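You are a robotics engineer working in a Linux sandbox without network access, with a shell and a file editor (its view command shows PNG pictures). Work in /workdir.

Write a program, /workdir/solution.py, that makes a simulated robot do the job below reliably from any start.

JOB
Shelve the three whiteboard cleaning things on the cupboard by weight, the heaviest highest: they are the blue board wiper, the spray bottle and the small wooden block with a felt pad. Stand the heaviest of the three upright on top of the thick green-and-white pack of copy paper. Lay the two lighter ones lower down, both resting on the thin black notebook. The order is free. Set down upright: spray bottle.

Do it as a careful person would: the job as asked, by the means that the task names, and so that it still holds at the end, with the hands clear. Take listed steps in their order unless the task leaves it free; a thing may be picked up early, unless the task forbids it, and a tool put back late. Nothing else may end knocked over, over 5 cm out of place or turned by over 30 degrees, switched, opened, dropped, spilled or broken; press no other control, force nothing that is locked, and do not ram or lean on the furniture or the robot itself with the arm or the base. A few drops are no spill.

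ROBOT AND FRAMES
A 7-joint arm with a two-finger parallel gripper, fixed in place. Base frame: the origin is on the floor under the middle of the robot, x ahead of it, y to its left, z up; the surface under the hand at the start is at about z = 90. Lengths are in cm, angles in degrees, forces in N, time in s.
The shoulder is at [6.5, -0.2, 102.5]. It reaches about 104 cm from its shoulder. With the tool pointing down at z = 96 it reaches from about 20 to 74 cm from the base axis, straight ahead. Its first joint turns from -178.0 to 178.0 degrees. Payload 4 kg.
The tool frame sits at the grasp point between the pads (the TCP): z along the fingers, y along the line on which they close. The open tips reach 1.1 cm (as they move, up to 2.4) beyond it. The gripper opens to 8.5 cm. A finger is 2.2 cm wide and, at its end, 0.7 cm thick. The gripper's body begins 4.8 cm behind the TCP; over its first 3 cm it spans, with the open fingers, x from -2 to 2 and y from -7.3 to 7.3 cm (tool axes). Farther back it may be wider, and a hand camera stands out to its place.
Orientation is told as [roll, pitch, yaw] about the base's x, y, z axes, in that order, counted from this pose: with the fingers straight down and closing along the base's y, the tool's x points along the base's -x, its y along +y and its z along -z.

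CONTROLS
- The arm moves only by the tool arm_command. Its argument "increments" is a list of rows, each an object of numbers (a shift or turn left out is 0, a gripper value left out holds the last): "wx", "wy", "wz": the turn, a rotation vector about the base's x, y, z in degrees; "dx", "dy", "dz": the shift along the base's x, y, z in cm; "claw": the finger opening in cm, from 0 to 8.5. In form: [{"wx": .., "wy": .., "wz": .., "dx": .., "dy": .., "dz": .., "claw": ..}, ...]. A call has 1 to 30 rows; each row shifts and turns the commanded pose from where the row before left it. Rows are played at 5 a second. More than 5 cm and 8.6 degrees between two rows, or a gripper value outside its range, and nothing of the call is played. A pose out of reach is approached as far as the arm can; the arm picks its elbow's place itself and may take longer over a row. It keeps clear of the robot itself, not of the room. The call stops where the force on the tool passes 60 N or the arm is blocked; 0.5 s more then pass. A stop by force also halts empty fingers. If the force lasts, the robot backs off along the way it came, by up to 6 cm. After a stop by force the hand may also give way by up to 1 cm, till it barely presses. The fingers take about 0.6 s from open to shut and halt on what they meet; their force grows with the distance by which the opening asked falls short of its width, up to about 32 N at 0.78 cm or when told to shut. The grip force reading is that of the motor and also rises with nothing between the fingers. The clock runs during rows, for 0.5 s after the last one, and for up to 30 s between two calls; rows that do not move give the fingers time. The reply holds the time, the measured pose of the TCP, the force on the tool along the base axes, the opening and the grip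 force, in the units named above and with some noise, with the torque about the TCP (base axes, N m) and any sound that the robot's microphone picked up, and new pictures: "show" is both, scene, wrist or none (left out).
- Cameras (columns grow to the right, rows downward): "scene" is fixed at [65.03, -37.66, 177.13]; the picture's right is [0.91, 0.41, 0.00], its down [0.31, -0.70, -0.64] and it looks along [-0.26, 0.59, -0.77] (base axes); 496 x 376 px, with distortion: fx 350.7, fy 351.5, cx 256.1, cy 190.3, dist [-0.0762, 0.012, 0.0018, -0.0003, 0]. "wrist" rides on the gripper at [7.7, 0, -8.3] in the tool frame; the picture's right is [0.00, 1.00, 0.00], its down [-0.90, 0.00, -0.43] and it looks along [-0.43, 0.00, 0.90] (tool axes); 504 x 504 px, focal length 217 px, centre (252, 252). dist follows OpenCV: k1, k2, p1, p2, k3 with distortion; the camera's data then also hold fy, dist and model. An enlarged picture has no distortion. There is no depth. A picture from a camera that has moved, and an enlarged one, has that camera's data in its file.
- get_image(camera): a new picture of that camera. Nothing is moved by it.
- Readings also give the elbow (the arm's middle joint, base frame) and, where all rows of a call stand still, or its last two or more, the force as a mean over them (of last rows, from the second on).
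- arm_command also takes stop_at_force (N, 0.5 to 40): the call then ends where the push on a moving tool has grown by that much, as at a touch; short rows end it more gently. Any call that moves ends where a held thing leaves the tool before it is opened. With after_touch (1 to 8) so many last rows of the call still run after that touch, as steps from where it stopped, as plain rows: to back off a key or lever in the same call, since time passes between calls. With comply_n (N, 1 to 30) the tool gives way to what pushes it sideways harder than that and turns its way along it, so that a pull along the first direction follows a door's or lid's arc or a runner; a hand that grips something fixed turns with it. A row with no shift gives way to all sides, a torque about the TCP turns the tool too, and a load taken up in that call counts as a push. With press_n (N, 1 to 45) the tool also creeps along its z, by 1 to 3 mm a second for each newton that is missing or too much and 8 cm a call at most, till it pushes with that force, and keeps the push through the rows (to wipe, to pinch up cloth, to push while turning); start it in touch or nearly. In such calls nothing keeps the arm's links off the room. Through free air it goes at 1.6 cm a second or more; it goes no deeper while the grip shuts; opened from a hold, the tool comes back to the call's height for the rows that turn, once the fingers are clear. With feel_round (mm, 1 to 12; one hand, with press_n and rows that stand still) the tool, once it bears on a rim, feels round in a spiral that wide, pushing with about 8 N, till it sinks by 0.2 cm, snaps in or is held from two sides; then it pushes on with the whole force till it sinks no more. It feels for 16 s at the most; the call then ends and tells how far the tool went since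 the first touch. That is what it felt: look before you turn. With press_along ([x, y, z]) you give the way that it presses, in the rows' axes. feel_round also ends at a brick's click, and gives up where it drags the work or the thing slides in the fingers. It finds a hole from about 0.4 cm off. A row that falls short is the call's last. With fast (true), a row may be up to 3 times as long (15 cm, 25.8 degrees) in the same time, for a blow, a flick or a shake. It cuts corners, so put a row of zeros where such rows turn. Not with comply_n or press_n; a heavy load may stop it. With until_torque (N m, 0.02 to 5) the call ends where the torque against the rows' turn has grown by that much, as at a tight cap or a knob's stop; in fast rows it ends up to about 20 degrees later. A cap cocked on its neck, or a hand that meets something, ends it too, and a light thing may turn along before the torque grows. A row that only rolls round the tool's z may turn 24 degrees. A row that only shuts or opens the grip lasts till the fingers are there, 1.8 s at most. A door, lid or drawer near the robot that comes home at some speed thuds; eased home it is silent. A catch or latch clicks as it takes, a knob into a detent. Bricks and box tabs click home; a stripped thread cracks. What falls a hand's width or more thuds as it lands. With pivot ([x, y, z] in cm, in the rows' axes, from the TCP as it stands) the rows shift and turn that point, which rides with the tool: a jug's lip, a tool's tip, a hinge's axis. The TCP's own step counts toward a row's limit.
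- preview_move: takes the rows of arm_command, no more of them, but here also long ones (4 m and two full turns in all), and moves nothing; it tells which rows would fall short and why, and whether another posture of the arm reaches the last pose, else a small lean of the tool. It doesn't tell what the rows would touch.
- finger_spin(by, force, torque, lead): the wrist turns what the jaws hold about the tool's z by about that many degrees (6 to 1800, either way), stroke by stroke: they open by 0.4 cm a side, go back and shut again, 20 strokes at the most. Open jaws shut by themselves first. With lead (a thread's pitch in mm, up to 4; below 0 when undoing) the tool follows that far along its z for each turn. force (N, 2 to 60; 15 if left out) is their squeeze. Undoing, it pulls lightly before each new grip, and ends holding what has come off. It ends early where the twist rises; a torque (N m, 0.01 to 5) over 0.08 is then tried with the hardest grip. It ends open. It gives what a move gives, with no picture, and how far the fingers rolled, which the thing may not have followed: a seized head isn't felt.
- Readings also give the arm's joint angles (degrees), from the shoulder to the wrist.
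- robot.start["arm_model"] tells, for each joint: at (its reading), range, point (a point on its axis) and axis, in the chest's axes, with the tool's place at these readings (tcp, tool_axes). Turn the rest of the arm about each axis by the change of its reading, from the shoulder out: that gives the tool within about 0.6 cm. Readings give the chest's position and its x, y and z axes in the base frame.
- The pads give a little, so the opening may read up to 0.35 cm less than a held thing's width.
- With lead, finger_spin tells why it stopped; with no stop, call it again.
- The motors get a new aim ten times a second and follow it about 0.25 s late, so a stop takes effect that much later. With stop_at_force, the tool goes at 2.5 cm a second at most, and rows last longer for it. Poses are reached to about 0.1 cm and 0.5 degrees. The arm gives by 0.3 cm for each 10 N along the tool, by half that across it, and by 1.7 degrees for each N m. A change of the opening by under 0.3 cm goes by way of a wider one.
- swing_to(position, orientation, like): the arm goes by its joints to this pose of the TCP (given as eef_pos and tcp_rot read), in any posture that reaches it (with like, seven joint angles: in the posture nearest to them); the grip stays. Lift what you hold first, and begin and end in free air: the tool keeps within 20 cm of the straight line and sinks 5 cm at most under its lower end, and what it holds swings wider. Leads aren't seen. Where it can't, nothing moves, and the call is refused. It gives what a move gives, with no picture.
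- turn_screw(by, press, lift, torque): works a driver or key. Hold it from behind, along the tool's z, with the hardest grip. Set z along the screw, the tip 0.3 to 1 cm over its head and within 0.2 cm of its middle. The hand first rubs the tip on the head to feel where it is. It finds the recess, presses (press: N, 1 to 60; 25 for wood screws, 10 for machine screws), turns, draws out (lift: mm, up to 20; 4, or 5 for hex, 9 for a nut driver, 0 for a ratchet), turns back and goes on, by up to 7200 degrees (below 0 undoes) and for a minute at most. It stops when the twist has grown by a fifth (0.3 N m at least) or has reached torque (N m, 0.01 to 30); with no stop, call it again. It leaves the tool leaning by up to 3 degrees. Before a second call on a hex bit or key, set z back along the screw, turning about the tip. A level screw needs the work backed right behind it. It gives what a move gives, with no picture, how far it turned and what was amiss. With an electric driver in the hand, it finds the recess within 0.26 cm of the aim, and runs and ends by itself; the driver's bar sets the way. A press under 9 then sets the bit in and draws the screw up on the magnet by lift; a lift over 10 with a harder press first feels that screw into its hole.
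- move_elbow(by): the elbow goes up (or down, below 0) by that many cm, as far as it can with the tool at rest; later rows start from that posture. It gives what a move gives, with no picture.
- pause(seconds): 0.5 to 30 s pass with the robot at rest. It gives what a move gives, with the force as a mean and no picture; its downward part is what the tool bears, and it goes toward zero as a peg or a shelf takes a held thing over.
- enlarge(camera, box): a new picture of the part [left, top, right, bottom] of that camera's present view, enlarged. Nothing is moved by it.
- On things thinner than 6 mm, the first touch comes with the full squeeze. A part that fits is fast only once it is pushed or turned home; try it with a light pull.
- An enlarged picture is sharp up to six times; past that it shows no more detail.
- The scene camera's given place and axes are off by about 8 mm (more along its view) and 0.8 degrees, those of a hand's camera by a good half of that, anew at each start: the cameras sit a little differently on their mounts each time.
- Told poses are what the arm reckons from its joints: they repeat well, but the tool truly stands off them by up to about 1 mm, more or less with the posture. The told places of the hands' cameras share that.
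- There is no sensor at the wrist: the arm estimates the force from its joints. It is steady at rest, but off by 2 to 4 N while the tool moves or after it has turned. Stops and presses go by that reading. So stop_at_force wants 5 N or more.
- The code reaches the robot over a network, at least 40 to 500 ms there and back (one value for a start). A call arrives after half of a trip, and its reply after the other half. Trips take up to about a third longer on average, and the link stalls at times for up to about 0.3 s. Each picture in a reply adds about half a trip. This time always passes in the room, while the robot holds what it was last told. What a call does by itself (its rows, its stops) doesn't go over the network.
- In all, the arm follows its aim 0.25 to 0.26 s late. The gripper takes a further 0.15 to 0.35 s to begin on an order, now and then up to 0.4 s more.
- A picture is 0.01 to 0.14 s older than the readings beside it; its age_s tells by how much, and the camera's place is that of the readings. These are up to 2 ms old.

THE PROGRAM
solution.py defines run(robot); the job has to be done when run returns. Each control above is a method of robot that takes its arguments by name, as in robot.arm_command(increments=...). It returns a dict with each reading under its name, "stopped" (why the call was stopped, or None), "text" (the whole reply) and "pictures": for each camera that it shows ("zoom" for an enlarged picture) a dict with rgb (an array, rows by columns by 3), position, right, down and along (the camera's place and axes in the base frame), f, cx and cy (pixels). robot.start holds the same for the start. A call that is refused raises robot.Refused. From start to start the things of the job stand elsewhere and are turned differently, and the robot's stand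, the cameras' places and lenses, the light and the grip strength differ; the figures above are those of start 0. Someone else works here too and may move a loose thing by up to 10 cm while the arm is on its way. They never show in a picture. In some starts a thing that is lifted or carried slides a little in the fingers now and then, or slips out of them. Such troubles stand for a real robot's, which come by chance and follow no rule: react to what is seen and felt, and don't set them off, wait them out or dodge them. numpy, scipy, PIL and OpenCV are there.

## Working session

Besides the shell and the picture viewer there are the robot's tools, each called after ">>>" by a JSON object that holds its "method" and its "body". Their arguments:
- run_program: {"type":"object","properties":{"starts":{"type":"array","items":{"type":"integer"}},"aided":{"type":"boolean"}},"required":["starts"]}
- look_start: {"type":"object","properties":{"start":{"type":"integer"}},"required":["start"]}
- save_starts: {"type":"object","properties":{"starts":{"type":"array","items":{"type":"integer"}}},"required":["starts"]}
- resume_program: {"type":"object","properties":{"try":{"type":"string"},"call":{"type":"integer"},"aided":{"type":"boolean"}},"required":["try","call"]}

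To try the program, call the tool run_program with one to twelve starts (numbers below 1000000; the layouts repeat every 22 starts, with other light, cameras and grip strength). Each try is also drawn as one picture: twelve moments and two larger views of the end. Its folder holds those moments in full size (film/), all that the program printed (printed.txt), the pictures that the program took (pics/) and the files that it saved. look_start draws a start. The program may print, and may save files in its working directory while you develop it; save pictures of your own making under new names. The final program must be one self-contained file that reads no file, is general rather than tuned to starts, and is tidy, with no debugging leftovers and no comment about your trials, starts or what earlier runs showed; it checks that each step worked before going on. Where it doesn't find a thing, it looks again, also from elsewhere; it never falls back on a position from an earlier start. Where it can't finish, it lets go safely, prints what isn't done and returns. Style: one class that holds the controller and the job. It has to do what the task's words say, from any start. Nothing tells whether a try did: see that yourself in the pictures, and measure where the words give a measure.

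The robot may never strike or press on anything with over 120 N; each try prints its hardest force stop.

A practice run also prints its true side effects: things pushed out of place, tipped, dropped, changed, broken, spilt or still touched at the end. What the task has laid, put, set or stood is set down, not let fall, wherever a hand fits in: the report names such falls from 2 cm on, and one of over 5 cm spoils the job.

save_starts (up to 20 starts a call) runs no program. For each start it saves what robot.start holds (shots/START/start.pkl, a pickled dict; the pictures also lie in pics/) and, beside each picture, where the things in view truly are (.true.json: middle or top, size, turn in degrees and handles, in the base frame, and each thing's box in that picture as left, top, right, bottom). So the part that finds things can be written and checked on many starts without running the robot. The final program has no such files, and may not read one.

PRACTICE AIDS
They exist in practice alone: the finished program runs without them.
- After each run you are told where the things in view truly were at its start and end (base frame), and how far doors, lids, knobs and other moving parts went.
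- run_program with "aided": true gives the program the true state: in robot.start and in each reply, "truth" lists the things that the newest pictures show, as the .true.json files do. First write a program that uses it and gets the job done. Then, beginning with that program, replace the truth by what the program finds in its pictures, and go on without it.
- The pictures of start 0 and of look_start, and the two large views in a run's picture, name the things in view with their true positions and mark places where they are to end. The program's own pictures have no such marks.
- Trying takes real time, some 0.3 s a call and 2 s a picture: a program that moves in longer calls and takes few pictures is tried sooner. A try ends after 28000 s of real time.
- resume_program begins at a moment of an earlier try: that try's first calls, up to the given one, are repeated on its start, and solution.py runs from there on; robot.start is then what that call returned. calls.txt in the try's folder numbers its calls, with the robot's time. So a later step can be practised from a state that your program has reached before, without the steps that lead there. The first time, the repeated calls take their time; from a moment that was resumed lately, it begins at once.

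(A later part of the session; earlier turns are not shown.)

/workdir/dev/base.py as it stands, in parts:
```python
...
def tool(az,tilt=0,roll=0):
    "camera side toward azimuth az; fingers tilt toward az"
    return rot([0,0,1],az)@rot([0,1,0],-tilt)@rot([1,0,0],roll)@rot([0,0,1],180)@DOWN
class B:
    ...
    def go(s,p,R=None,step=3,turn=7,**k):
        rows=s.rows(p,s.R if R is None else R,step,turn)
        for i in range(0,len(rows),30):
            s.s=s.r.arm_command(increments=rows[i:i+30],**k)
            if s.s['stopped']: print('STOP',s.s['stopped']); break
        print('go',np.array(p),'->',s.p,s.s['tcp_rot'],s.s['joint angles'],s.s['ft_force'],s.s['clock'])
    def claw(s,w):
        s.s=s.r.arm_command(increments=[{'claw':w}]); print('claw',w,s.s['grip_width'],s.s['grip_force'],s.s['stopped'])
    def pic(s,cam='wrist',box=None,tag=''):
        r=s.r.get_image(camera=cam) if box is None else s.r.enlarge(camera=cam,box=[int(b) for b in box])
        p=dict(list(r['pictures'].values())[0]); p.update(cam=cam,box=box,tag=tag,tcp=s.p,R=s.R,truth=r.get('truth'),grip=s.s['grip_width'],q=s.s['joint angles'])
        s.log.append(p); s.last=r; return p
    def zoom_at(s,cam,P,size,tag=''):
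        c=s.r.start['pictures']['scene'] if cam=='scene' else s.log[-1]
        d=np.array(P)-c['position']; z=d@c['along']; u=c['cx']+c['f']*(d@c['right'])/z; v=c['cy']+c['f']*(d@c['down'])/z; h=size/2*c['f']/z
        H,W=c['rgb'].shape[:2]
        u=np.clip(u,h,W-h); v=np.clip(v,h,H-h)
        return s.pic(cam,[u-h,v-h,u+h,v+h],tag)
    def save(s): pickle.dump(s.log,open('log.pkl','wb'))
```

View /workdir/my/a.png

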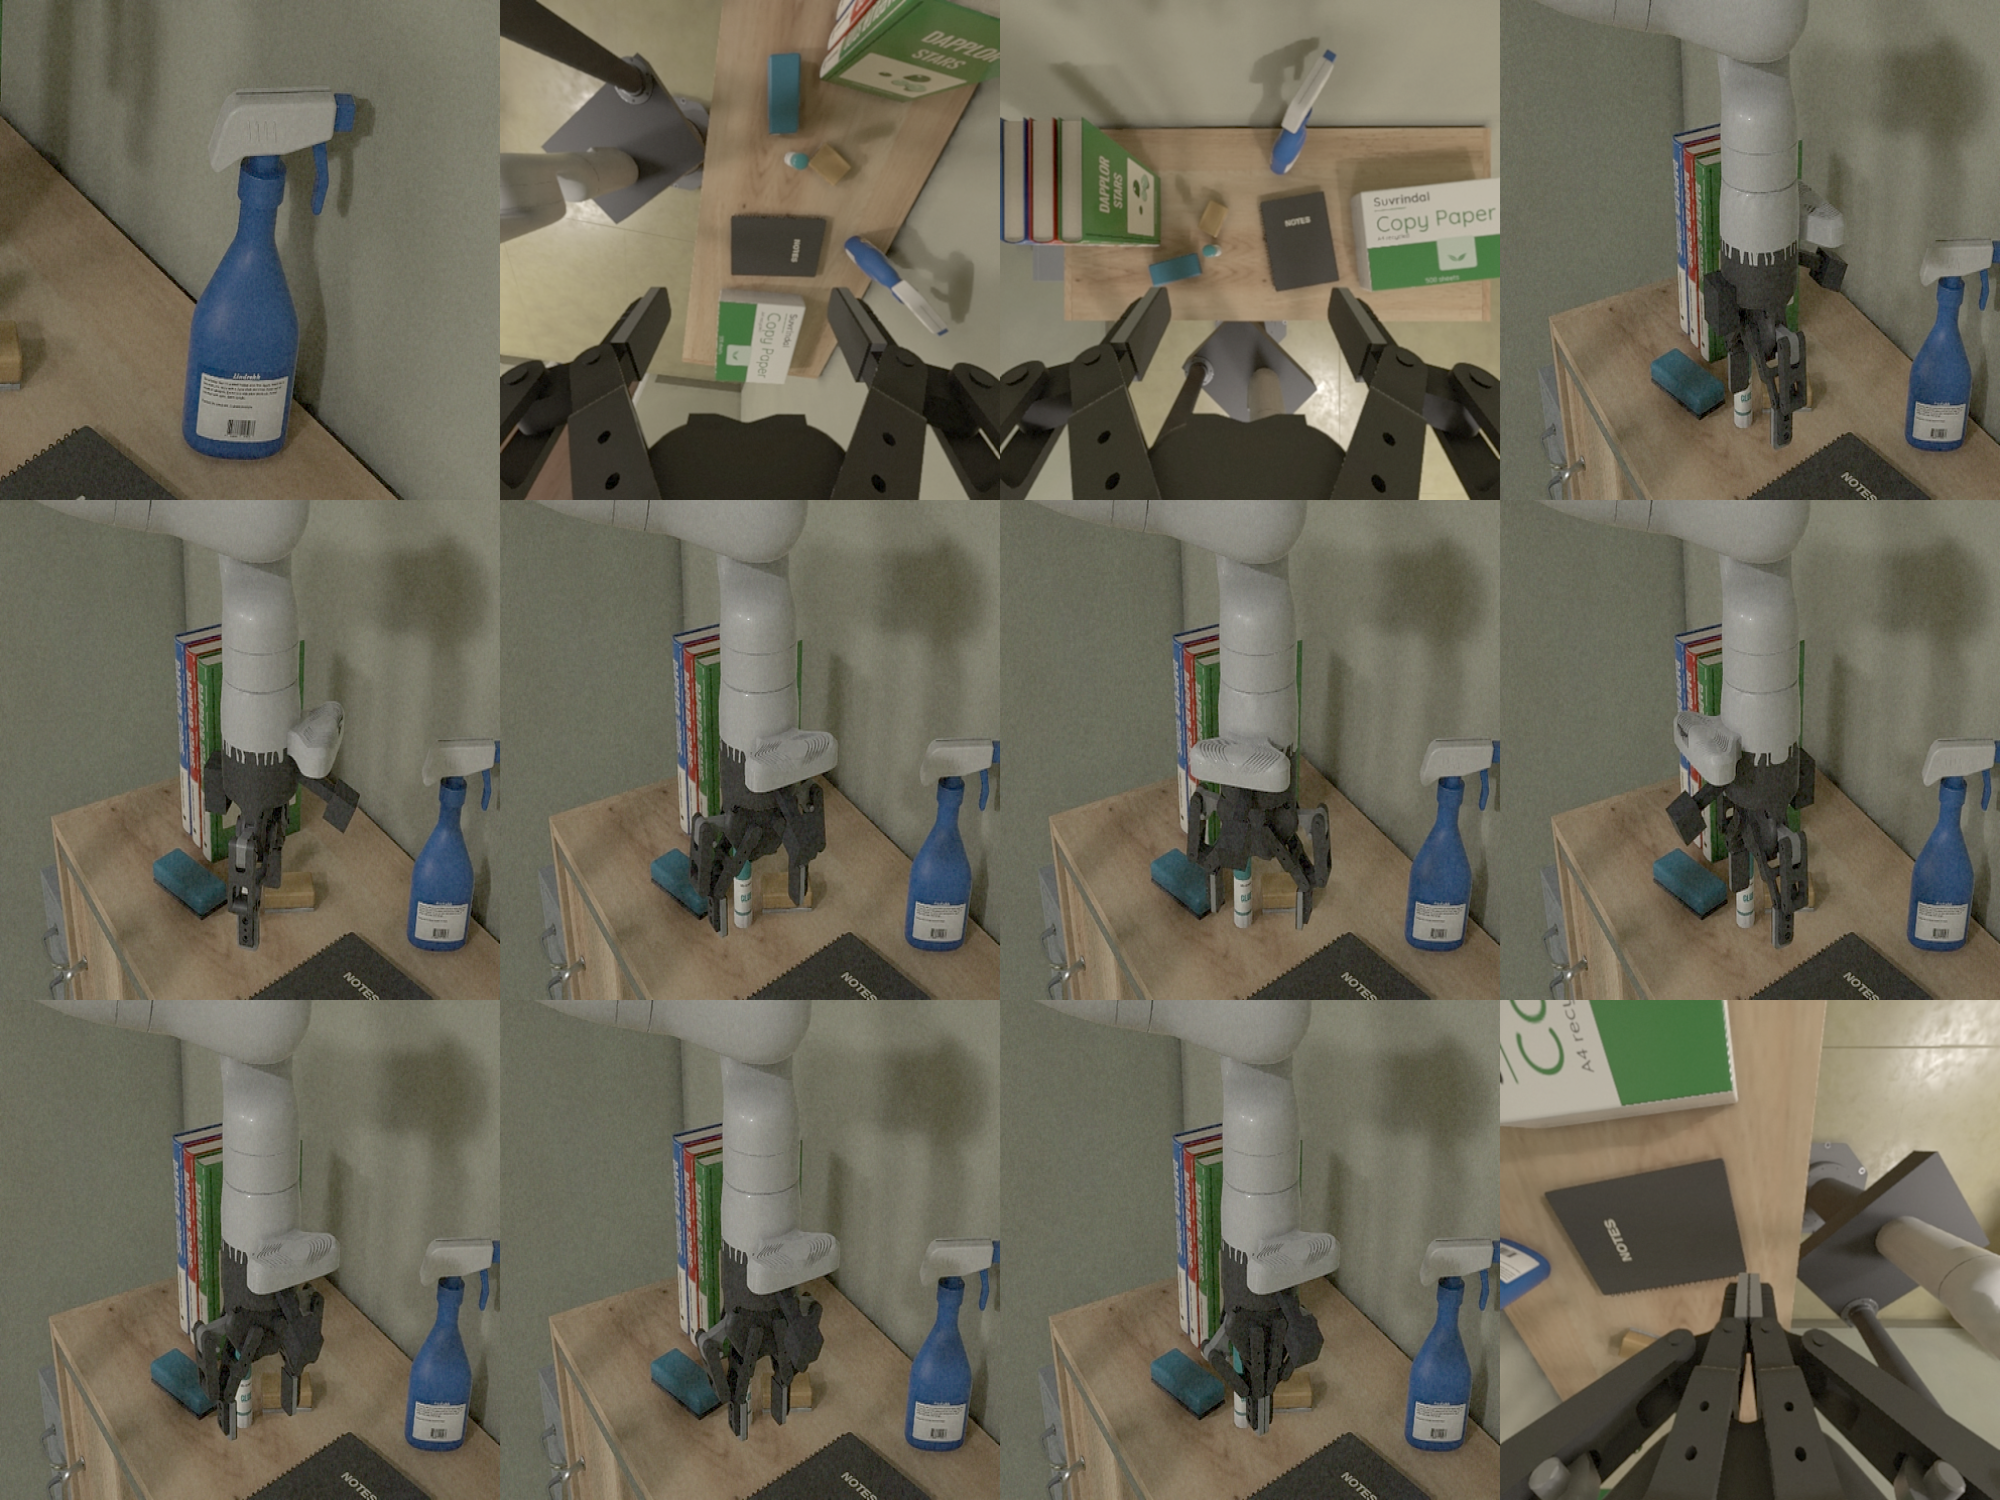

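```bash
cd /workdir; cat dev/base.py > solution.py; cat >> solution.py <<'EOF'
def run(robot):
    b=B(robot)
    T={t['name']:t for t in robot.start['truth']}
    bot=np.array(T['alcohol spray bottle']['centre']); yaw=T['alcohol spray bottle']['yaw']+180
    cam=robot.start['pictures']['scene']['position']
    b.go([30,22,121],tool(110))
    b.go([30,22,121],tool(45))
    mid=np.array([42,0,122.]); v=mid-cam; v/=np.linalg.norm(v)
    r=np.cross(v,[0,0,1]); r/=np.linalg.norm(r); z=np.cross(v,r)
    R=np.c_[r,np.cross(z,r),z]
    b.go(mid+10*z,R); b.zoom_at('scene',mid,32,'side')
    R=np.c_[-v,np.cross(z,-v),z]
    b.go(mid+10*z,R)
    for w in [8.5,6.5,4.5,2]:
        b.claw(w); b.zoom_at('scene',mid,32,'front')
    b.claw(8.5)
    b.go([40,20,125],tool(yaw,20))
    n=np.array([np.cos(np.radians(yaw)),np.sin(np.radians(yaw)),0])
    g=bot-1.2*n; g[2]=110.0
    R=tool(yaw,20)
    b.go(g-10*R[:,2],R); b.pic(); b.zoom_at('wrist',g,16,'top')
    b.go(g,R,step=1.5); b.pic()
    print(robot.pause(seconds=1)['mean force'])
    b.claw(0); b.pic()
    print(robot.pause(seconds=1)['mean force'])
    b.go(g+[0,0,3],R,step=1); b.pic()
    r_=robot.pause(seconds=1); print(r_['mean force'],r_['truth'][0])
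    b.go(g+[-5,-10,10],R,step=2); 
    mid=np.array([50,5,112.]); v=mid-cam; v/=np.linalg.norm(v)
    r=np.cross(v,[0,0,1]); r/=np.linalg.norm(r); z=np.cross(v,r)
    B0=np.c_[n,np.cross([0,0,1],n),[0,0,1]]
    for x in (r,-v):
        B1=np.c_[x,np.cross(-z,x),-z]
        b.go(mid-9*z,B1@B0.T@R,step=2,turn=5); 
        b.zoom_at('scene',mid,26,'held');b.zoom_at('scene',mid-6*z,13,'held'); b.log[-1]['B']=b.log[-2]['B']=B1; print([t for t in b.s['truth'] if 'bottle' in t['name']])
    b.go(g+[-5,-10,10],R,step=2); 
    b.go(g+[0,0,2],R,step=2); b.pic()
    b.go(g+[0,0,-1],R,step=0.3,stop_at_force=6); 
    b.claw(8.5)
    b.go(g-10*R[:,2],R)
    b.save()
EOF
```

```text
(no output)
```

>>> {"method": "run_program", "body": {"starts": [18], "aided": true}}

```text
start 18: the program ran to its end; ended at 59 s after 40 calls; force stops 0; side effects: spray tipped; picture: runs/004_start18/film.png
truly, at the start (base frame, cm): alcohol spray bottle middle [53.4, 41.9, 101.2], turned -168.0 degrees; ream of paper middle [62.2, 6.7, 92.6], turned -39.0 degrees; felt cleaning block middle [31.2, 43.2, 91.2], turned -161.0 degrees; notebook middle [41.2, 25.7, 90.6], turned -35.0 degrees; board wiper middle [16.9, 41.1, 91.3], turned 150.0 degrees; glue stick middle [26.4, 37.7, 94.8], turned 45.0 degrees; book middle [22.4, 54.4, 101.7], turned -45.0 degrees; book middle [19.8, 57.0, 101.7], turned -45.0 degrees; alcohol spray bottle trigger middle [56.4, 42.6, 108.0], turned to -0.0 degrees (shut 0.0, open 20.0); book middle [17.2, 59.6, 101.7], turned -45.0 degrees
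truly, at the end (base frame, cm): alcohol spray bottle middle [43.5, 51.9, 92.2], turned -138.0 degrees; ream of paper middle [62.2, 6.7, 92.6], turned -39.0 degrees; felt cleaning block middle [31.2, 43.2, 91.2], turned -161.0 degrees; notebook middle [41.2, 25.7, 90.6], turned -35.0 degrees; board wiper middle [16.9, 41.1, 91.3], turned 150.0 degrees; glue stick middle [26.4, 37.7, 94.8], turned 45.0 degrees; alcohol spray bottle trigger middle [41.2, 59.0, 91.6], turned to -0.0 degrees (shut 0.0, open 20.0); book middle [22.4, 54.4, 101.7], turned -45.0 degrees; book middle [19.8, 57.0, 101.7], turned -45.0 degrees; book middle [17.2, 59.6, 101.7], turned -45.0 degrees
truly, parts that move: alcohol spray bottle trigger turns from 0 (shut) to 20 (open) degrees: -0 at the start, -0 to -0 on the way, -0 at the end
.0
go [ 52.23  41.65 110.  ] -> [ 52.21  41.68 109.95] [0.2, 19.9, -167.8] [55.3, 31.6, 15.5, 57.6, 2.3, 74.6, -31.3] [-0.5, -4.7, -2.6] 28.8
[-0.53, -4.73, -2.89]
claw 0 3.27 31.6 None
[-0.53, -5.21, -2.98]
go [ 52.23  41.65 113.  ] -> [ 52.19  41.7  112.96] [0.0, 20.2, -168.3] [55.0, 31.7, 15.6, 52.1, 2.3, 79.8, -31.3] [-1.0, -4.1, -3.0] 36.0
[-1.23, -4.14, -3.12] {'name': 'alcohol spray bottle', 'centre': [53.4, 41.9, 101.3], 'size': [9.9, 5.2, 22.5], 'yaw': -168.0, 'tilt': 1, 'foot_top_z': [90.0, 112.5]}
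STOP stopped in row 7: the held thing left the tool; the commanded pose is now the measured one
go [ 47.23  31.65 120.  ] -> [ 48.17  33.19 119.07] [-0.3, 20.3, -168.4] [53.7, 18.5, 15.4, 61.5, 4.4, 82.6, -28.0] [-0.1, -5.0, -1.0] 40.1
go [ 49.57  10.17 119.35] -> [ 49.58  10.2  119.03] [37.0, 16.1, -163.4] [54.8, 13.3, 20.7, 78.5, 35.2, 87.8, -24.5] [-1.5, -2.2, -1.6] 43.3
[{'name': 'alcohol spray bottle', 'centre': [52.3, 39.9, 101.2], 'size': [9.9, 5.2, 22.5], 'yaw': -168.0, 'tilt': 0, 'foot_top_z': [90.0, 112.5]}, {'name': 'alcohol spray bottle trigger', 'centre': [55.3, 40.6, 108.0], 'handles': [[55.9, 40.7, 107.5]], 'moves': 'turns', 'axis': [-0.21, 0.98, 0.0], 'pivot': [54.9, 40.5, 110.3], 'now': -0.0, 'shut_open': [0.0, 20.0]}]
go [ 49.57  10.17 119.35] -> [ 49.63  10.26 119.43] [-0.3, 55.1, 94.6] [59.4, 36.2, 40.4, 58.5, 31.3, 108.3, -100.6] [-0.3, -2.0, -0.6] 48.4
[{'name': 'alcohol spray bottle', 'centre': [52.3, 39.9, 101.2], 'size': [9.9, 5.2, 22.5], 'yaw': -168.0, 'tilt': 0, 'foot_top_z': [90.0, 112.5]}, {'name': 'alcohol spray bottle trigger', 'centre': [55.3, 40.6, 108.0], 'handles': [[55.9, 40.7, 107.5]], 'moves': 'turns', 'axis': [-0.21, 0.98, 0.0], 'pivot': [54.9, 40.5, 110.3], 'now': -0.0, 'shut_open': [0.0, 20.0]}]
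go [ 47.23  31.65 120.  ] -> [ 47.17  31.73 120.08] [0.2, 19.7, -167.9] [52.5, 16.6, 13.8, 61.9, 5.3, 84.5, -27.5] [0.4, -3.9, -2.4] 52.9
go [ 52.23  41.65 112.  ] -> [ 51.9   41.9  115.15] [-1.7, 21.9, -168.3] [53.8, 30.0, 12.6, 51.3, 3.8, 79.8, -32.0] [-5.7, -3.6, 33.9] 55.0
STOP stopped in row 4: the force on the tool changed by as much as was asked; the commanded pose now lies on the row's line, as far along as the tool got
go [ 52.23  41.65 109.  ] -> [ 52.05  41.96 115.2 ] [-2.4, 22.4, -168.5] [53.6, 29.4, 12.3, 52.4, 3.8, 78.4, -32.0] [0.3, -0.4, 2.9] 56.8
claw 8.5 8.53 0.0 None
go [ 48.88  40.94 119.4 ] -> [ 48.89  40.91 119.37] [0.0, 20.1, -168.1] [55.3, 29.0, 12.5, 44.3, 4.9, 90.4, -32.6] [1.4, 0.0, -0.6] 59.4
```

```bash
cd /workdir/runs/004_start18; cut -c1-200 printed.txt | head -14; cat > /workdir/dev/rect.py <<'EOF'
import cv2,numpy as np
def proj(c,P):
    d=np.asarray(P)-c['position']; z=d@c['along']
    return np.stack([c['cx']+c['f']*(d@c['right'])/z,c['cy']+c.get('fy',c['f'])*(d@c['down'])/z],-1)
def rect(c,O,ex,ey,xr,yr,s=20,grid=1,gamma=0.55):
    X,Y=np.meshgrid(np.arange(xr[0]*s,xr[1]*s)/s,np.arange(yr[0]*s,yr[1]*s)/s)
    uv=proj(c,O+X[...,None]*ex+Y[...,None]*ey).astype('float32')-0.5
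    im=cv2.remap((255*(c['rgb'][:,:,::-1]/255)**gamma).astype('uint8'),uv[...,0],uv[...,1],cv2.INTER_CUBIC)
    o=im.copy()
    for x in range(xr[0],xr[1],grid):
        cv2.line(o,((x-xr[0])*s,0),((x-xr[0])*s,9999),(0,255,255) if x%5==0 else (255,255,255),1)
        if x%5==0: cv2.putText(im,str(x),((x-xr[0])*s,12),0,0.45,(0,0,255),1)
    for y in range(yr[0],yr[1],grid):
        cv2.line(o,(0,(y-yr[0])*s),(9999,(y-yr[0])*s),(0,255,255) if y%5==0 else (255,255,255),1)
        if y%5==0: cv2.putText(im,str(y),(0,(y-yr[0])*s),0,0.45,(0,0,255),1)
    return cv2.addWeighted(im,0.8,o,0.2,0)
EOF
python3 -c "
import sys; sys.path.insert(0,'/workdir/dev')
from rect import *
import pickle
L=pickle.load(open('log.pkl','rb'))
ims=[]
for p in L[:5]:
    R=p['R']; ims.append(rect(p,p['tcp'],R[:,0] if p['tag']=='side' else R[:,1],R[:,2],(-8,12) if p['tag']=='side' else (-10,10),(-24,4)))
top=np.hstack(ims)
b=np.hstack([cv2.resize((255*(p['rgb'][:,:,::-1]/255)**0.6).astype('uint8'),(400,400),interpolation=cv2.INTER_AREA) for p in L[5:10]])
cv2.imwrite('/workdir/my/a.png',np.vstack([top,b]))
"
```

```text
go [ 30  22 121] -> [ 30.01  21.97 121.01] [0.2, 0.2, -69.8] [47.4, 2.4, 5.7, 73.9, -0.4, 103.5, 68.4] [0.2, -2.9, -2.2] 2.8
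go [ 30  22 121] -> [ 30.03  21.97 120.95] [-0.4, -0.1, -135.4] [47.8, 2.7, 6.5, 73.8, -0.7, 103.7, 3.1] [-0.8, -4.4, -1.4] 5.5
go [ 43.12  -4.89 113.35] -> [ 43.09  -4.88 113.36] [30.2, -0.3, -167.0] [32.4, 5.3, 17.4, 92.6, 28.8, 84.5, -5.3] [-0.5, -3.0, 0.0] 8.6
go [ 43.12  -4.89 113.35] -> [ 43.1   -4.85 113.41] [0.1, 30.0, 102.7] [41.2, 5.4, 27.5, 92.6, 27.6, 84.0, -94.4] [-0.3, -3.0, -2.5] 12.3
claw 8.5 8.53 0.1 None
claw 6.5 6.51 0.0 None
claw 4.5 4.51 0.1 None
claw 2 2.05 0.1 None
claw 8.5 8.53 0.0 None
go [ 40  20 125] -> [ 40.01  20.01 124.97] [0.1, 20.2, -167.5] [52.7, -1.1, 15.5, 73.5, 8.7, 89.1, -23.4] [0.6, -4.4, -2.7] 23.7
go [ 48.88  40.94 119.4 ] -> [ 48.92  40.9  119.36] [-0.4, 19.9, -168.5] [56.7, 29.2, 16.3, 44.2, 2.2, 90.4, -31.6] [-1.1, -5.0, -3.5] 26.0
go [ 52.23  41.65 110.  ] -> [ 52.21  41.68 109.95] [0.2, 19.9, -167.8] [55.3, 31.6, 15.5, 57.6, 2.3, 74.6, -31.3] [-0.5, -4.7, -2.6] 28.8
[-0.53, -4.73, -2.89]
claw 0 3.27 31.6 None
```

View /workdir/my/a.png

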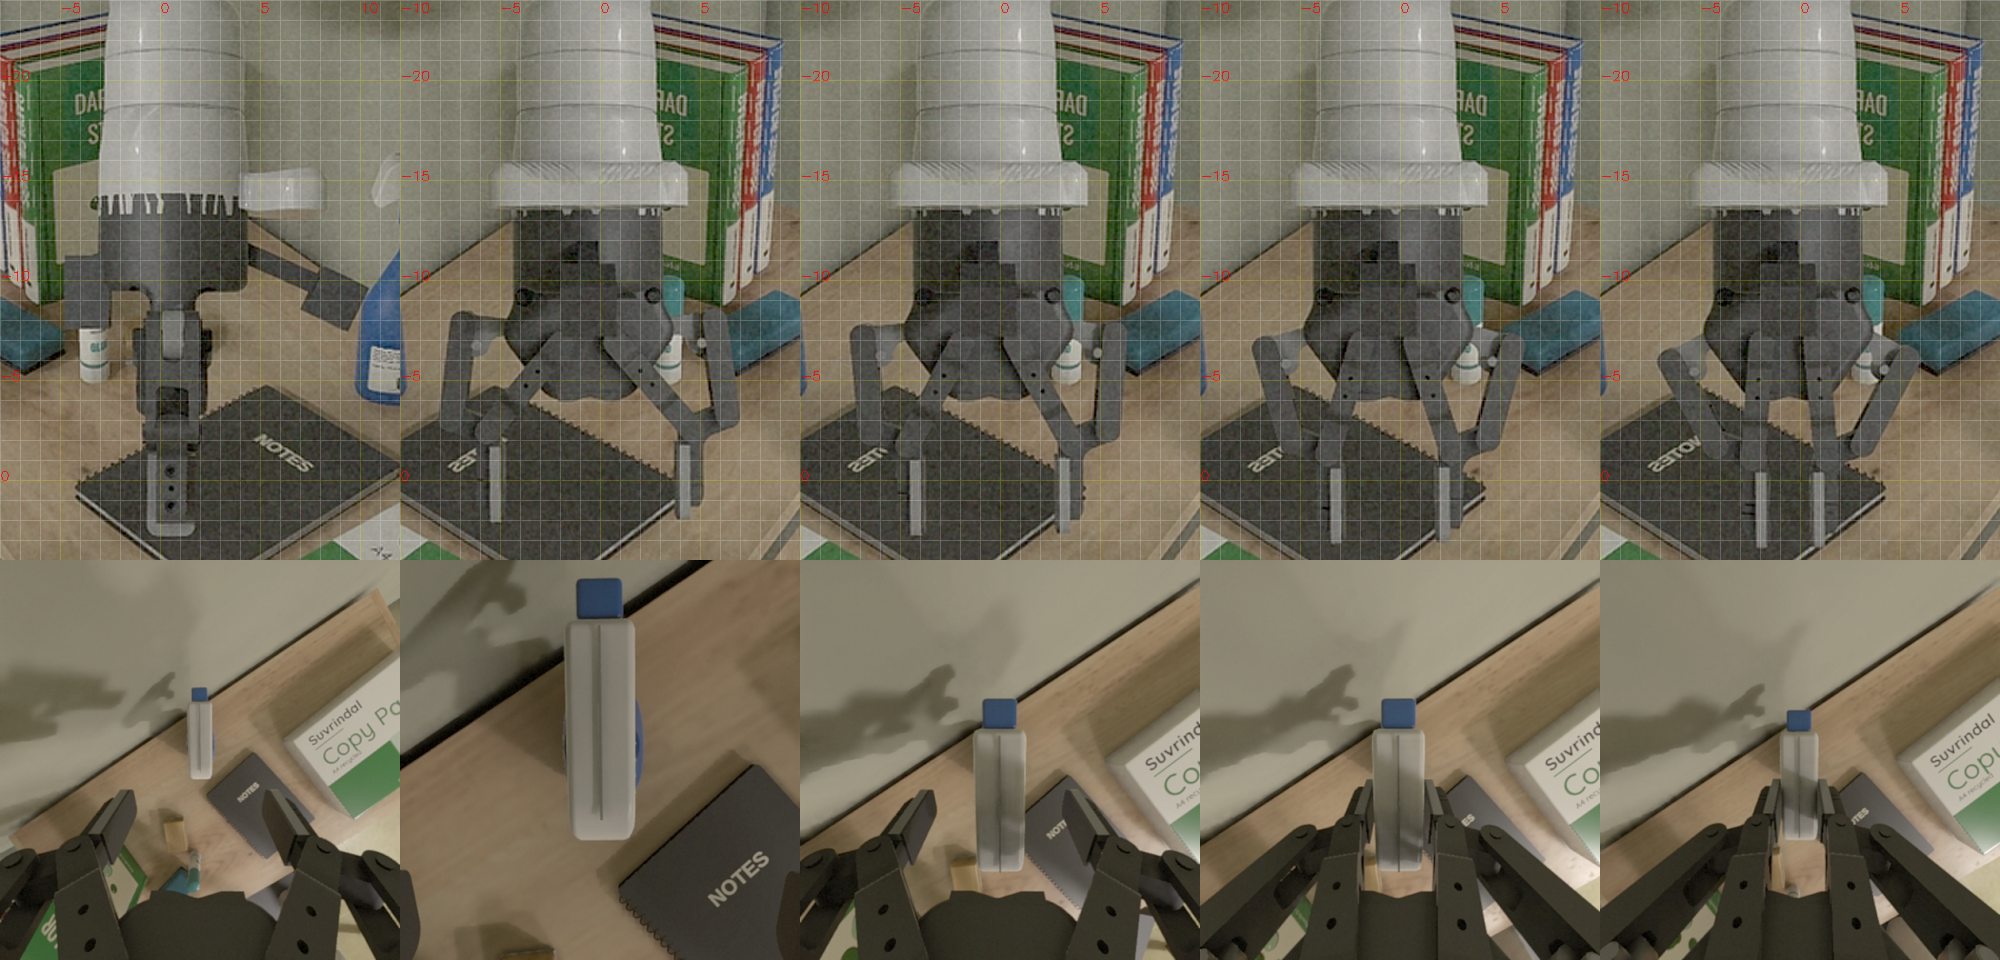

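```bash
cd /workdir; cat dev/base.py > solution.py; cat >> solution.py <<'EOF'
def run(robot):
    b=B(robot)
    T={t['name']:t for t in robot.start['truth']}
    bot=np.array(T['alcohol spray bottle']['centre']); yaw=T['alcohol spray bottle']['yaw']+180
    cam=robot.start['pictures']['scene']['position']
    def st(): 
        r_=robot.pause(seconds=1); print('   ',r_['mean force'],r_['ft_torque'],r_['grip_width'],r_['grip_force'],[(t['centre'],t['yaw'],t['tilt']) for t in r_['truth'] if t['name'].endswith('bottle')])
    b.go([30,22,121],tool(110))
    b.go([40,20,125],tool(yaw,20))
    n=np.array([np.cos(np.radians(yaw)),np.sin(np.radians(yaw)),0])
    g=bot-1.3*n; g[2]=111.4
    R=tool(yaw,0)
    b.go(g-5*R[:,2]-8*n,R);b.go(g-5*R[:,2],R)
    b.go(g,R,step=1.5); st()
    b.claw(0); b.pic(); st()
    for k in range(3):
        b.go(g+[0,0,k+1],R,step=1); st()
    b.go(g+[-5,-10,10],R,step=2); st()
    if b.s['grip_width']<1: b.save(); return
    mid=np.array([50,5,112.]); v=mid-cam; v/=np.linalg.norm(v)
    r=np.cross(v,[0,0,1]); r/=np.linalg.norm(r); z=np.cross(v,r)
    B0=np.c_[n,np.cross([0,0,1],n),[0,0,1]]
    for x in (r,-v):
        B1=np.c_[x,np.cross(-z,x),-z]
        b.go(mid-9*z,B1@B0.T@R,step=2,turn=5); st()
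        b.zoom_at('scene',mid,28,'held');b.zoom_at('scene',mid-5*z,14,'held'); b.log[-1]['B']=b.log[-2]['B']=B1
    b.go(g+[-5,-10,10],R,step=2); st()
    b.go(g+[0,0,2],R,step=2); b.pic()
    b.go(g+[0,0,-1],R,step=0.3,stop_at_force=6); st()
    b.claw(8.5)
    b.go(g-6*R[:,2],R)
    b.save()
EOF
```

```text
(no output)
```

>>> {"method": "run_program", "body": {"starts": [18], "aided": true}}

```text
start 18: the program ran to its end; ended at 30 s after 17 calls; force stops 0; side effects: none; picture: runs/005_start18/film.png
truly, at the start (base frame, cm): alcohol spray bottle middle [53.4, 41.9, 101.2], turned -168.0 degrees; ream of paper middle [62.2, 6.7, 92.6], turned -39.0 degrees; felt cleaning block middle [31.2, 43.2, 91.2], turned -161.0 degrees; notebook middle [41.2, 25.7, 90.6], turned -35.0 degrees; board wiper middle [16.9, 41.1, 91.3], turned 150.0 degrees; glue stick middle [26.4, 37.7, 94.8], turned 45.0 degrees; book middle [22.4, 54.4, 101.7], turned -45.0 degrees; book middle [19.8, 57.0, 101.7], turned -45.0 degrees; alcohol spray bottle trigger middle [56.4, 42.6, 108.0], turned to -0.0 degrees (shut 0.0, open 20.0); book middle [17.2, 59.6, 101.7], turned -45.0 degrees
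truly, at the end (base frame, cm): alcohol spray bottle middle [52.4, 40.3, 101.2], turned -167.0 degrees; ream of paper middle [62.2, 6.7, 92.6], turned -39.0 degrees; felt cleaning block middle [31.2, 43.2, 91.2], turned -161.0 degrees; notebook middle [41.2, 25.7, 90.6], turned -35.0 degrees; board wiper middle [16.9, 41.1, 91.3], turned 150.0 degrees; alcohol spray bottle trigger middle [55.4, 41.0, 108.0], turned to -0.0 degrees (shut 0.0, open 20.0); glue stick middle [26.4, 37.7, 94.8], turned 45.0 degrees; book middle [22.4, 54.4, 101.7], turned -45.0 degrees; book middle [19.8, 57.0, 101.7], turned -45.0 degrees; book middle [17.2, 59.6, 101.7], turned -45.0 degrees
truly, parts that move: alcohol spray bottle trigger turns from 0 (shut) to 20 (open) degrees: -0 at the start, -0 to -0 on the way, -0 at the end
go [ 30  22 121] -> [ 30.01  21.97 121.01] [0.2, 0.2, -69.8] [47.4, 2.4, 5.7, 73.9, -0.4, 103.5, 68.4] [0.2, -2.9, -2.2] 2.8
go [ 40  20 125] -> [ 40.1   20.05 125.03] [-0.4, 19.7, -168.4] [42.4, -0.4, 6.1, 72.6, 7.8, 89.6, -23.4] [-0.4, -3.5, -2.8] 6.5
go [ 44.3   39.97 116.4 ] -> [ 44.27  39.87 116.42] [-0.1, 0.2, -167.5] [47.8, 38.2, 6.4, 29.8, -4.2, 112.0, -31.9] [-1.2, -4.2, -2.1] 8.8
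go [ 52.13  41.63 116.4 ] -> [ 47.8   40.51 116.48] [-0.8, 1.2, -168.0] [44.9, 45.6, 6.3, 14.7, -5.3, 118.4, -31.0] [-0.2, -3.9, -1.9] 10.4
go [ 52.13  41.63 111.4 ] -> [ 51.57  41.37 111.76] [-0.7, 0.6, -168.4] [42.6, 51.6, 6.1, 11.6, -5.8, 116.0, -29.8] [-0.6, -4.8, -1.8] 12.1
    [-0.52, -4.62, -1.89] [0.74, -0.27, -0.28] 8.53 0.1 [([53.4, 41.9, 101.2], -168.0, 0)]
claw 0 2.4 31.5 None
    [-0.08, -5.36, 0.22] [0.74, -0.24, -0.34] 2.4 32.1 [([53.5, 41.8, 101.2], -168.0, 0)]
go [ 52.13  41.63 112.4 ] -> [ 51.56  41.43 111.92] [-0.5, 0.9, -168.4] [42.8, 51.8, 6.3, 10.8, -5.6, 116.5, -29.8] [-0.1, -5.4, 0.3] 19.4
    [-0.08, -5.44, 0.22] [0.76, -0.25, -0.33] 2.4 32.2 [([53.5, 41.8, 101.2], -168.0, 0)]
go [ 52.13  41.63 113.4 ] -> [ 51.57  41.43 111.92] [-0.4, 0.8, -168.4] [42.7, 52.0, 6.3, 10.4, -5.6, 116.7, -29.8] [-0.1, -5.4, -1.1] 22.0
    [-0.18, -5.4, -1.86] [0.75, -0.26, -0.29] 2.4 32.1 [([53.5, 41.8, 101.2], -168.0, 0)]
go [ 52.13  41.63 114.4 ] -> [ 51.62  41.38 111.93] [-0.6, 0.7, -168.4] [42.6, 52.0, 6.2, 10.3, -5.7, 116.8, -29.8] [-0.8, -5.2, -4.6] 24.6
    [-0.82, -5.31, -5.53] [0.79, -0.15, -0.28] 2.4 31.3 [([53.5, 41.8, 101.2], -168.0, 0)]
STOP stopped in row 7: the held thing left the tool; the commanded pose is now the measured one
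go [ 47.13  31.63 121.4 ] -> [ 48.6   34.4  118.76] [0.0, 0.3, -167.9] [38.9, 39.8, 0.1, 22.0, 0.1, 118.0, -26.7] [-0.3, -4.4, -1.7] 28.4
    [-0.3, -4.53, -1.88] [0.6, -0.23, -0.22] 0.0 25.8 [([52.4, 40.3, 101.2], -167.0, 0)]
```

```bash
cd /workdir; sed -i "s/^        print('go',/        if getattr(s,'verbose',0): print('go',/" dev/base.py; cat dev/base.py > solution.py; cat >> solution.py <<'EOF'
def run(robot):
    b=B(robot)
    T={t['name']:t for t in robot.start['truth']}
    bot=np.array(T['alcohol spray bottle']['centre']); yaw=T['alcohol spray bottle']['yaw']+180
    cam=robot.start['pictures']['scene']['position']
    def st(): 
        r_=b.s; print('   ',b.p,r_['ft_force'],r_['grip_width'],r_['grip_force'],[(t['centre'],t['yaw'],t['tilt']) for t in r_['truth'] if t['name'].endswith('bottle')])
    b.go([30,22,121],tool(110))
    b.go([40,20,125],tool(yaw,20))
    n=np.array([np.cos(np.radians(yaw)),np.sin(np.radians(yaw)),0])
    g=bot-1.3*n; g[2]=111.4
    R=tool(yaw,25)
    b.go(g-8*R[:,2],R)
    b.go(g,R,step=1.5); st()
    b.claw(0); st()
    for k in range(6):
        b.go(g+[0,0,k+1],R,step=1); st()
    b.go(g+[0,-10,10],R,step=2); st()
    if b.s['grip_width']<1: b.save(); return
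    mid=np.array([50,5,114.]); v=mid-cam; v/=np.linalg.norm(v)
    r=np.cross(v,[0,0,1]); r/=np.linalg.norm(r); z=np.cross(v,r)
    B0=np.c_[n,np.cross([0,0,1],n),[0,0,1]]
    for x in (r,-v):
        B1=np.c_[x,np.cross(-z,x),-z]
        b.go(mid-9*z,B1@B0.T@R,step=2,turn=5); st()
        b.zoom_at('scene',mid,28,'held');b.zoom_at('scene',mid-5*z,14,'held'); b.log[-1]['B']=b.log[-2]['B']=B1
    b.go(g+[0,-10,10],R,step=2); st()
    if b.s['grip_width']<1: b.save(); return
    b.go(g+[0,0,2],R,step=2); b.pic()
    b.go(g+[0,0,-1],R,step=0.3,stop_at_force=6); st()
    b.claw(8.5)
    b.go(g-6*R[:,2],R)
    b.save()
EOF
```

```text
(no output)
```

>>> {"method": "run_program", "body": {"starts": [18,40,62], "aided": true}}

```text
start 18: the program ran to its end; ended at 42 s after 24 calls; force stops 0; side effects: none; picture: runs/006_start18/film.png
truly, at the start (base frame, cm): alcohol spray bottle middle [53.4, 41.9, 101.2], turned -168.0 degrees; ream of paper middle [62.2, 6.7, 92.6], turned -39.0 degrees; felt cleaning block middle [31.2, 43.2, 91.2], turned -161.0 degrees; notebook middle [41.2, 25.7, 90.6], turned -35.0 degrees; board wiper middle [16.9, 41.1, 91.3], turned 150.0 degrees; glue stick middle [26.4, 37.7, 94.8], turned 45.0 degrees; book middle [22.4, 54.4, 101.7], turned -45.0 degrees; book middle [19.8, 57.0, 101.7], turned -45.0 degrees; alcohol spray bottle trigger middle [56.4, 42.6, 108.0], turned to -0.0 degrees (shut 0.0, open 20.0); book middle [17.2, 59.6, 101.7], turned -45.0 degrees
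truly, at the end (base frame, cm): alcohol spray bottle middle [53.6, 42.0, 101.2], turned -168.0 degrees; ream of paper middle [62.2, 6.7, 92.6], turned -39.0 degrees; felt cleaning block middle [31.2, 43.2, 91.2], turned -161.0 degrees; notebook middle [41.2, 25.7, 90.6], turned -35.0 degrees; board wiper middle [16.9, 41.1, 91.3], turned 150.0 degrees; alcohol spray bottle trigger middle [56.6, 42.6, 108.0], turned to -0.0 degrees (shut 0.0, open 20.0); glue stick middle [26.4, 37.7, 94.8], turned 45.0 degrees; book middle [22.4, 54.4, 101.7], turned -45.0 degrees; book middle [19.8, 57.0, 101.7], turned -45.0 degrees; book middle [17.2, 59.6, 101.7], turned -45.0 degrees
truly, parts that move: alcohol spray bottle trigger turns from 0 (shut) to 20 (open) degrees: -0 at the start, -0 to -0 on the way, -0 at the end
    [ 52.2   41.58 111.4 ] [-0.5, -4.0, -3.6] 8.53 0.0 [([53.4, 41.9, 101.2], -168.0, 0)]
claw 0 2.4 32.4 None
    [ 52.18  41.6  111.41] [-0.4, -4.0, -4.0] 2.4 32.4 [([53.5, 41.9, 101.2], -168.0, 0)]
    [ 52.08  41.65 112.35] [-0.4, -5.3, -8.9] 2.4 31.6 [([53.4, 41.9, 102.2], -168.0, 0)]
    [ 52.18  41.6  113.37] [-0.4, -5.3, -8.6] 2.4 31.4 [([53.5, 41.8, 103.2], -168.0, 0)]
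    [ 52.07  41.64 114.49] [-0.9, -3.9, -8.9] 2.4 31.8 [([53.4, 41.9, 104.3], -168.0, 0)]
    [ 52.17  41.67 115.34] [-0.5, -3.7, -8.7] 2.4 31.6 [([53.5, 41.9, 105.2], -168.0, 0)]
    [ 52.15  41.57 116.43] [0.6, -3.4, -9.8] 2.4 32.0 [([53.4, 41.8, 106.3], -168.0, 0)]
    [ 52.08  41.68 117.37] [0.2, -4.9, -8.5] 2.4 31.6 [([53.3, 41.9, 107.2], -168.0, 0)]
    [ 52.14  31.59 121.42] [-0.1, -3.2, -8.4] 2.4 31.7 [([53.5, 31.8, 111.3], -168.0, 0)]
    [ 49.63  10.04 121.47] [-0.7, -2.6, -8.0] 2.4 31.6 [([51.4, 4.5, 113.0], -175.0, 33)]
    [ 49.59  10.02 121.4 ] [0.3, -1.4, -6.0] 2.4 31.5 [([50.1, 3.3, 113.7], 95.0, 34)]
    [ 52.25  31.64 121.48] [0.3, -5.4, -8.3] 2.4 31.6 [([53.4, 31.8, 111.3], -168.0, 1)]
STOP stopped in row 8: the force on the tool changed by as much as was asked; the commanded pose now lies on the row's line, as far along as the tool got
    [ 52.07  41.64 112.  ] [0.7, 0.3, -1.8] 2.4 32.0 [([53.5, 41.9, 101.3], -168.0, 1)]
claw 8.5 8.53 0.0 None

start 40: the program ran to its end; ended at 37 s after 24 calls; force stops 0; side effects: none; picture: runs/006_start40/film.png
truly, at the start (base frame, cm): alcohol spray bottle middle [53.4, 41.9, 101.2], turned -168.0 degrees; ream of paper middle [62.2, 6.7, 92.6], turned -39.0 degrees; felt cleaning block middle [31.2, 43.2, 91.2], turned -161.0 degrees; notebook middle [41.2, 25.7, 90.6], turned -35.0 degrees; board wiper middle [16.9, 41.1, 91.3], turned 150.0 degrees; glue stick middle [26.4, 37.7, 94.8], turned 45.0 degrees; book middle [22.4, 54.4, 101.7], turned -45.0 degrees; book middle [19.8, 57.0, 101.7], turned -45.0 degrees; book middle [17.2, 59.6, 101.7], turned -45.0 degrees; alcohol spray bottle trigger middle [56.4, 42.6, 108.0], turned to -0.0 degrees (shut 0.0, open 20.0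)
truly, at the end (base frame, cm): alcohol spray bottle middle [53.2, 42.0, 101.2], turned -168.0 degrees; ream of paper middle [62.2, 6.7, 92.6], turned -39.0 degrees; felt cleaning block middle [31.2, 43.2, 91.2], turned -161.0 degrees; notebook middle [41.2, 25.7, 90.6], turned -35.0 degrees; board wiper middle [16.9, 41.1, 91.3], turned 150.0 degrees; alcohol spray bottle trigger middle [56.2, 42.7, 108.0], turned to -0.0 degrees (shut 0.0, open 20.0); glue stick middle [26.4, 37.7, 94.8], turned 45.0 degrees; book middle [22.4, 54.4, 101.7], turned -45.0 degrees; book middle [19.8, 57.0, 101.7], turned -45.0 degrees; book middle [17.2, 59.6, 101.7], turned -45.0 degrees
truly, parts that move: alcohol spray bottle trigger turns from 0 (shut) to 20 (open) degrees: -0 at the start, -0 to -0 on the way, -0 at the end
    [ 52.16  41.61 111.49] [-2.6, 2.1, 1.4] 8.53 0.0 [([53.4, 41.9, 101.2], -168.0, 0)]
claw 0 2.39 36.9 None
    [ 52.14  41.64 111.5 ] [-2.3, 2.6, 1.6] 2.39 36.9 [([53.4, 41.9, 101.2], -168.0, 0)]
    [ 52.12  41.57 112.04] [-2.3, 0.7, -3.3] 2.39 36.9 [([53.3, 41.8, 101.8], -168.0, 1)]
    [ 52.13  41.7  113.72] [-2.8, 2.3, -4.4] 2.39 36.7 [([53.4, 42.0, 103.5], -168.0, 0)]
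    [ 52.13  41.63 114.32] [-1.4, 1.5, -2.7] 2.39 36.4 [([53.4, 41.9, 104.1], -168.0, 0)]
    [ 52.15  41.61 115.52] [-2.4, 0.5, -3.6] 2.39 37.1 [([53.5, 41.8, 105.3], -168.0, 0)]
    [ 52.07  41.65 116.34] [-1.2, 1.8, -3.6] 2.39 36.8 [([53.3, 41.9, 106.1], -168.0, 0)]
    [ 52.18  41.59 117.38] [-1.9, 1.3, -4.2] 2.39 36.8 [([53.4, 41.8, 107.1], -168.0, 0)]
    [ 52.08  31.61 121.45] [-2.3, 0.6, -3.6] 2.39 36.3 [([53.3, 31.9, 111.2], -168.0, 0)]
    [ 45.72   8.25 121.31] [-1.2, 0.7, -2.9] 2.39 37.2 [([51.2, 5.7, 112.9], -126.0, 35)]
    [ 45.78   8.31 121.26] [-1.7, 1.6, -4.1] 2.39 37.3 [([51.3, 4.0, 113.7], 143.0, 35)]
    [ 52.15  31.53 121.49] [-1.6, -0.1, -3.7] 2.39 37.3 [([53.5, 31.8, 111.3], -168.0, 0)]
STOP stopped in row 9: the force on the tool changed by as much as was asked; the commanded pose now lies on the row's line, as far along as the tool got
    [ 52.1   41.61 111.53] [-0.3, 0.0, -2.5] 2.39 37.0 [([53.3, 42.0, 101.3], -168.0, 1)]
claw 8.5 8.53 0.0 None

start 62: the program ran to its end; ended at 21 s after 12 calls; force stops 0; side effects: none; picture: runs/006_start62/film.png
truly, at the start (base frame, cm): alcohol spray bottle middle [53.4, 41.9, 101.2], turned -168.0 degrees; ream of paper middle [62.2, 6.7, 92.6], turned -39.0 degrees; felt cleaning block middle [31.2, 43.2, 91.2], turned -161.0 degrees; notebook middle [41.2, 25.7, 90.6], turned -35.0 degrees; board wiper middle [16.9, 41.1, 91.3], turned 150.0 degrees; glue stick middle [26.4, 37.7, 94.8], turned 45.0 degrees; alcohol spray bottle trigger middle [56.4, 42.6, 108.0], turned to -0.0 degrees (shut 0.0, open 20.0)
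truly, at the end (base frame, cm): alcohol spray bottle middle [53.4, 41.6, 101.3], turned -169.0 degrees; ream of paper middle [62.2, 6.7, 92.6], turned -39.0 degrees; felt cleaning block middle [31.2, 43.2, 91.2], turned -161.0 degrees; notebook middle [41.2, 25.7, 90.6], turned -35.0 degrees; board wiper middle [16.9, 41.1, 91.3], turned 150.0 degrees; alcohol spray bottle trigger middle [56.4, 42.1, 108.0], turned to -0.0 degrees (shut 0.0, open 20.0); glue stick middle [26.4, 37.7, 94.8], turned 45.0 degrees; book middle [22.4, 54.4, 101.7], turned -45.0 degrees; book middle [19.8, 57.0, 101.7], turned -45.0 degrees; book middle [17.2, 59.6, 101.7], turned -45.0 degrees
truly, parts that move: alcohol spray bottle trigger turns from 0 (shut) to 20 (open) degrees: -0 at the start, -0 to -0 on the way, -0 at the end
    [ 52.12  41.52 111.4 ] [-0.4, 0.4, 3.8] 8.5 0.0 [([53.4, 41.9, 101.2], -168.0, 0)]
claw 0 2.42 24.1 None
    [ 52.09  41.57 111.39] [0.0, 0.0, 4.3] 2.42 24.1 [([53.4, 41.9, 101.2], -168.0, 0)]
    [ 52.15  41.66 112.41] [0.1, -0.1, -1.3] 2.42 23.5 [([53.3, 42.0, 102.2], -168.0, 1)]
    [ 52.12  41.57 113.43] [1.0, 2.1, -2.3] 2.42 24.0 [([53.4, 42.0, 103.3], -168.0, 1)]
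    [ 52.14  41.64 114.35] [0.1, 0.4, -1.8] 2.42 22.9 [([53.4, 41.9, 104.2], -168.0, 0)]
    [ 52.12  41.72 115.42] [-1.4, -0.1, -2.6] 2.42 24.1 [([53.4, 42.1, 105.3], -168.0, 0)]
    [ 52.1   41.52 116.39] [-1.7, 1.1, -0.8] 2.42 24.0 [([53.3, 41.8, 106.2], -168.0, 1)]
    [ 52.18  41.7  117.45] [-0.3, 0.5, 4.4] 0.0 18.3 [([53.5, 41.9, 101.3], -169.0, 1)]
STOP stopped in row 1: the held thing left the tool; the commanded pose is now the measured one
    [ 52.18  41.66 117.44] [-2.2, -0.7, 5.0] 0.0 18.9 [([53.3, 41.7, 101.2], -169.0, 0)]
```

```bash
cd /workdir/runs/006_start18; python3 -c "
import sys; sys.path.insert(0,'/workdir/dev')
from rect import *
import pickle
L=pickle.load(open('log.pkl','rb'))
ims=[]
for i,p in enumerate(L[:4]):
    B=p['B']; O=p['tcp']-B@np.array([-1.3,0,21.4])
    if i%2==0: im=rect(p,O,B[:,i//2],-B[:,2],(-7,7) if i==0 else (-5,5),(-24,2),s=36)
    else: im=rect(p,O,B[:,i//2],-B[:,2],(-6,6) if i==1 else (-4,4),(-24,-6),s=52)
    ims.append(im)
cv2.imwrite('/workdir/my/a.png',np.hstack(ims))
"
```

```text
(no output)
```

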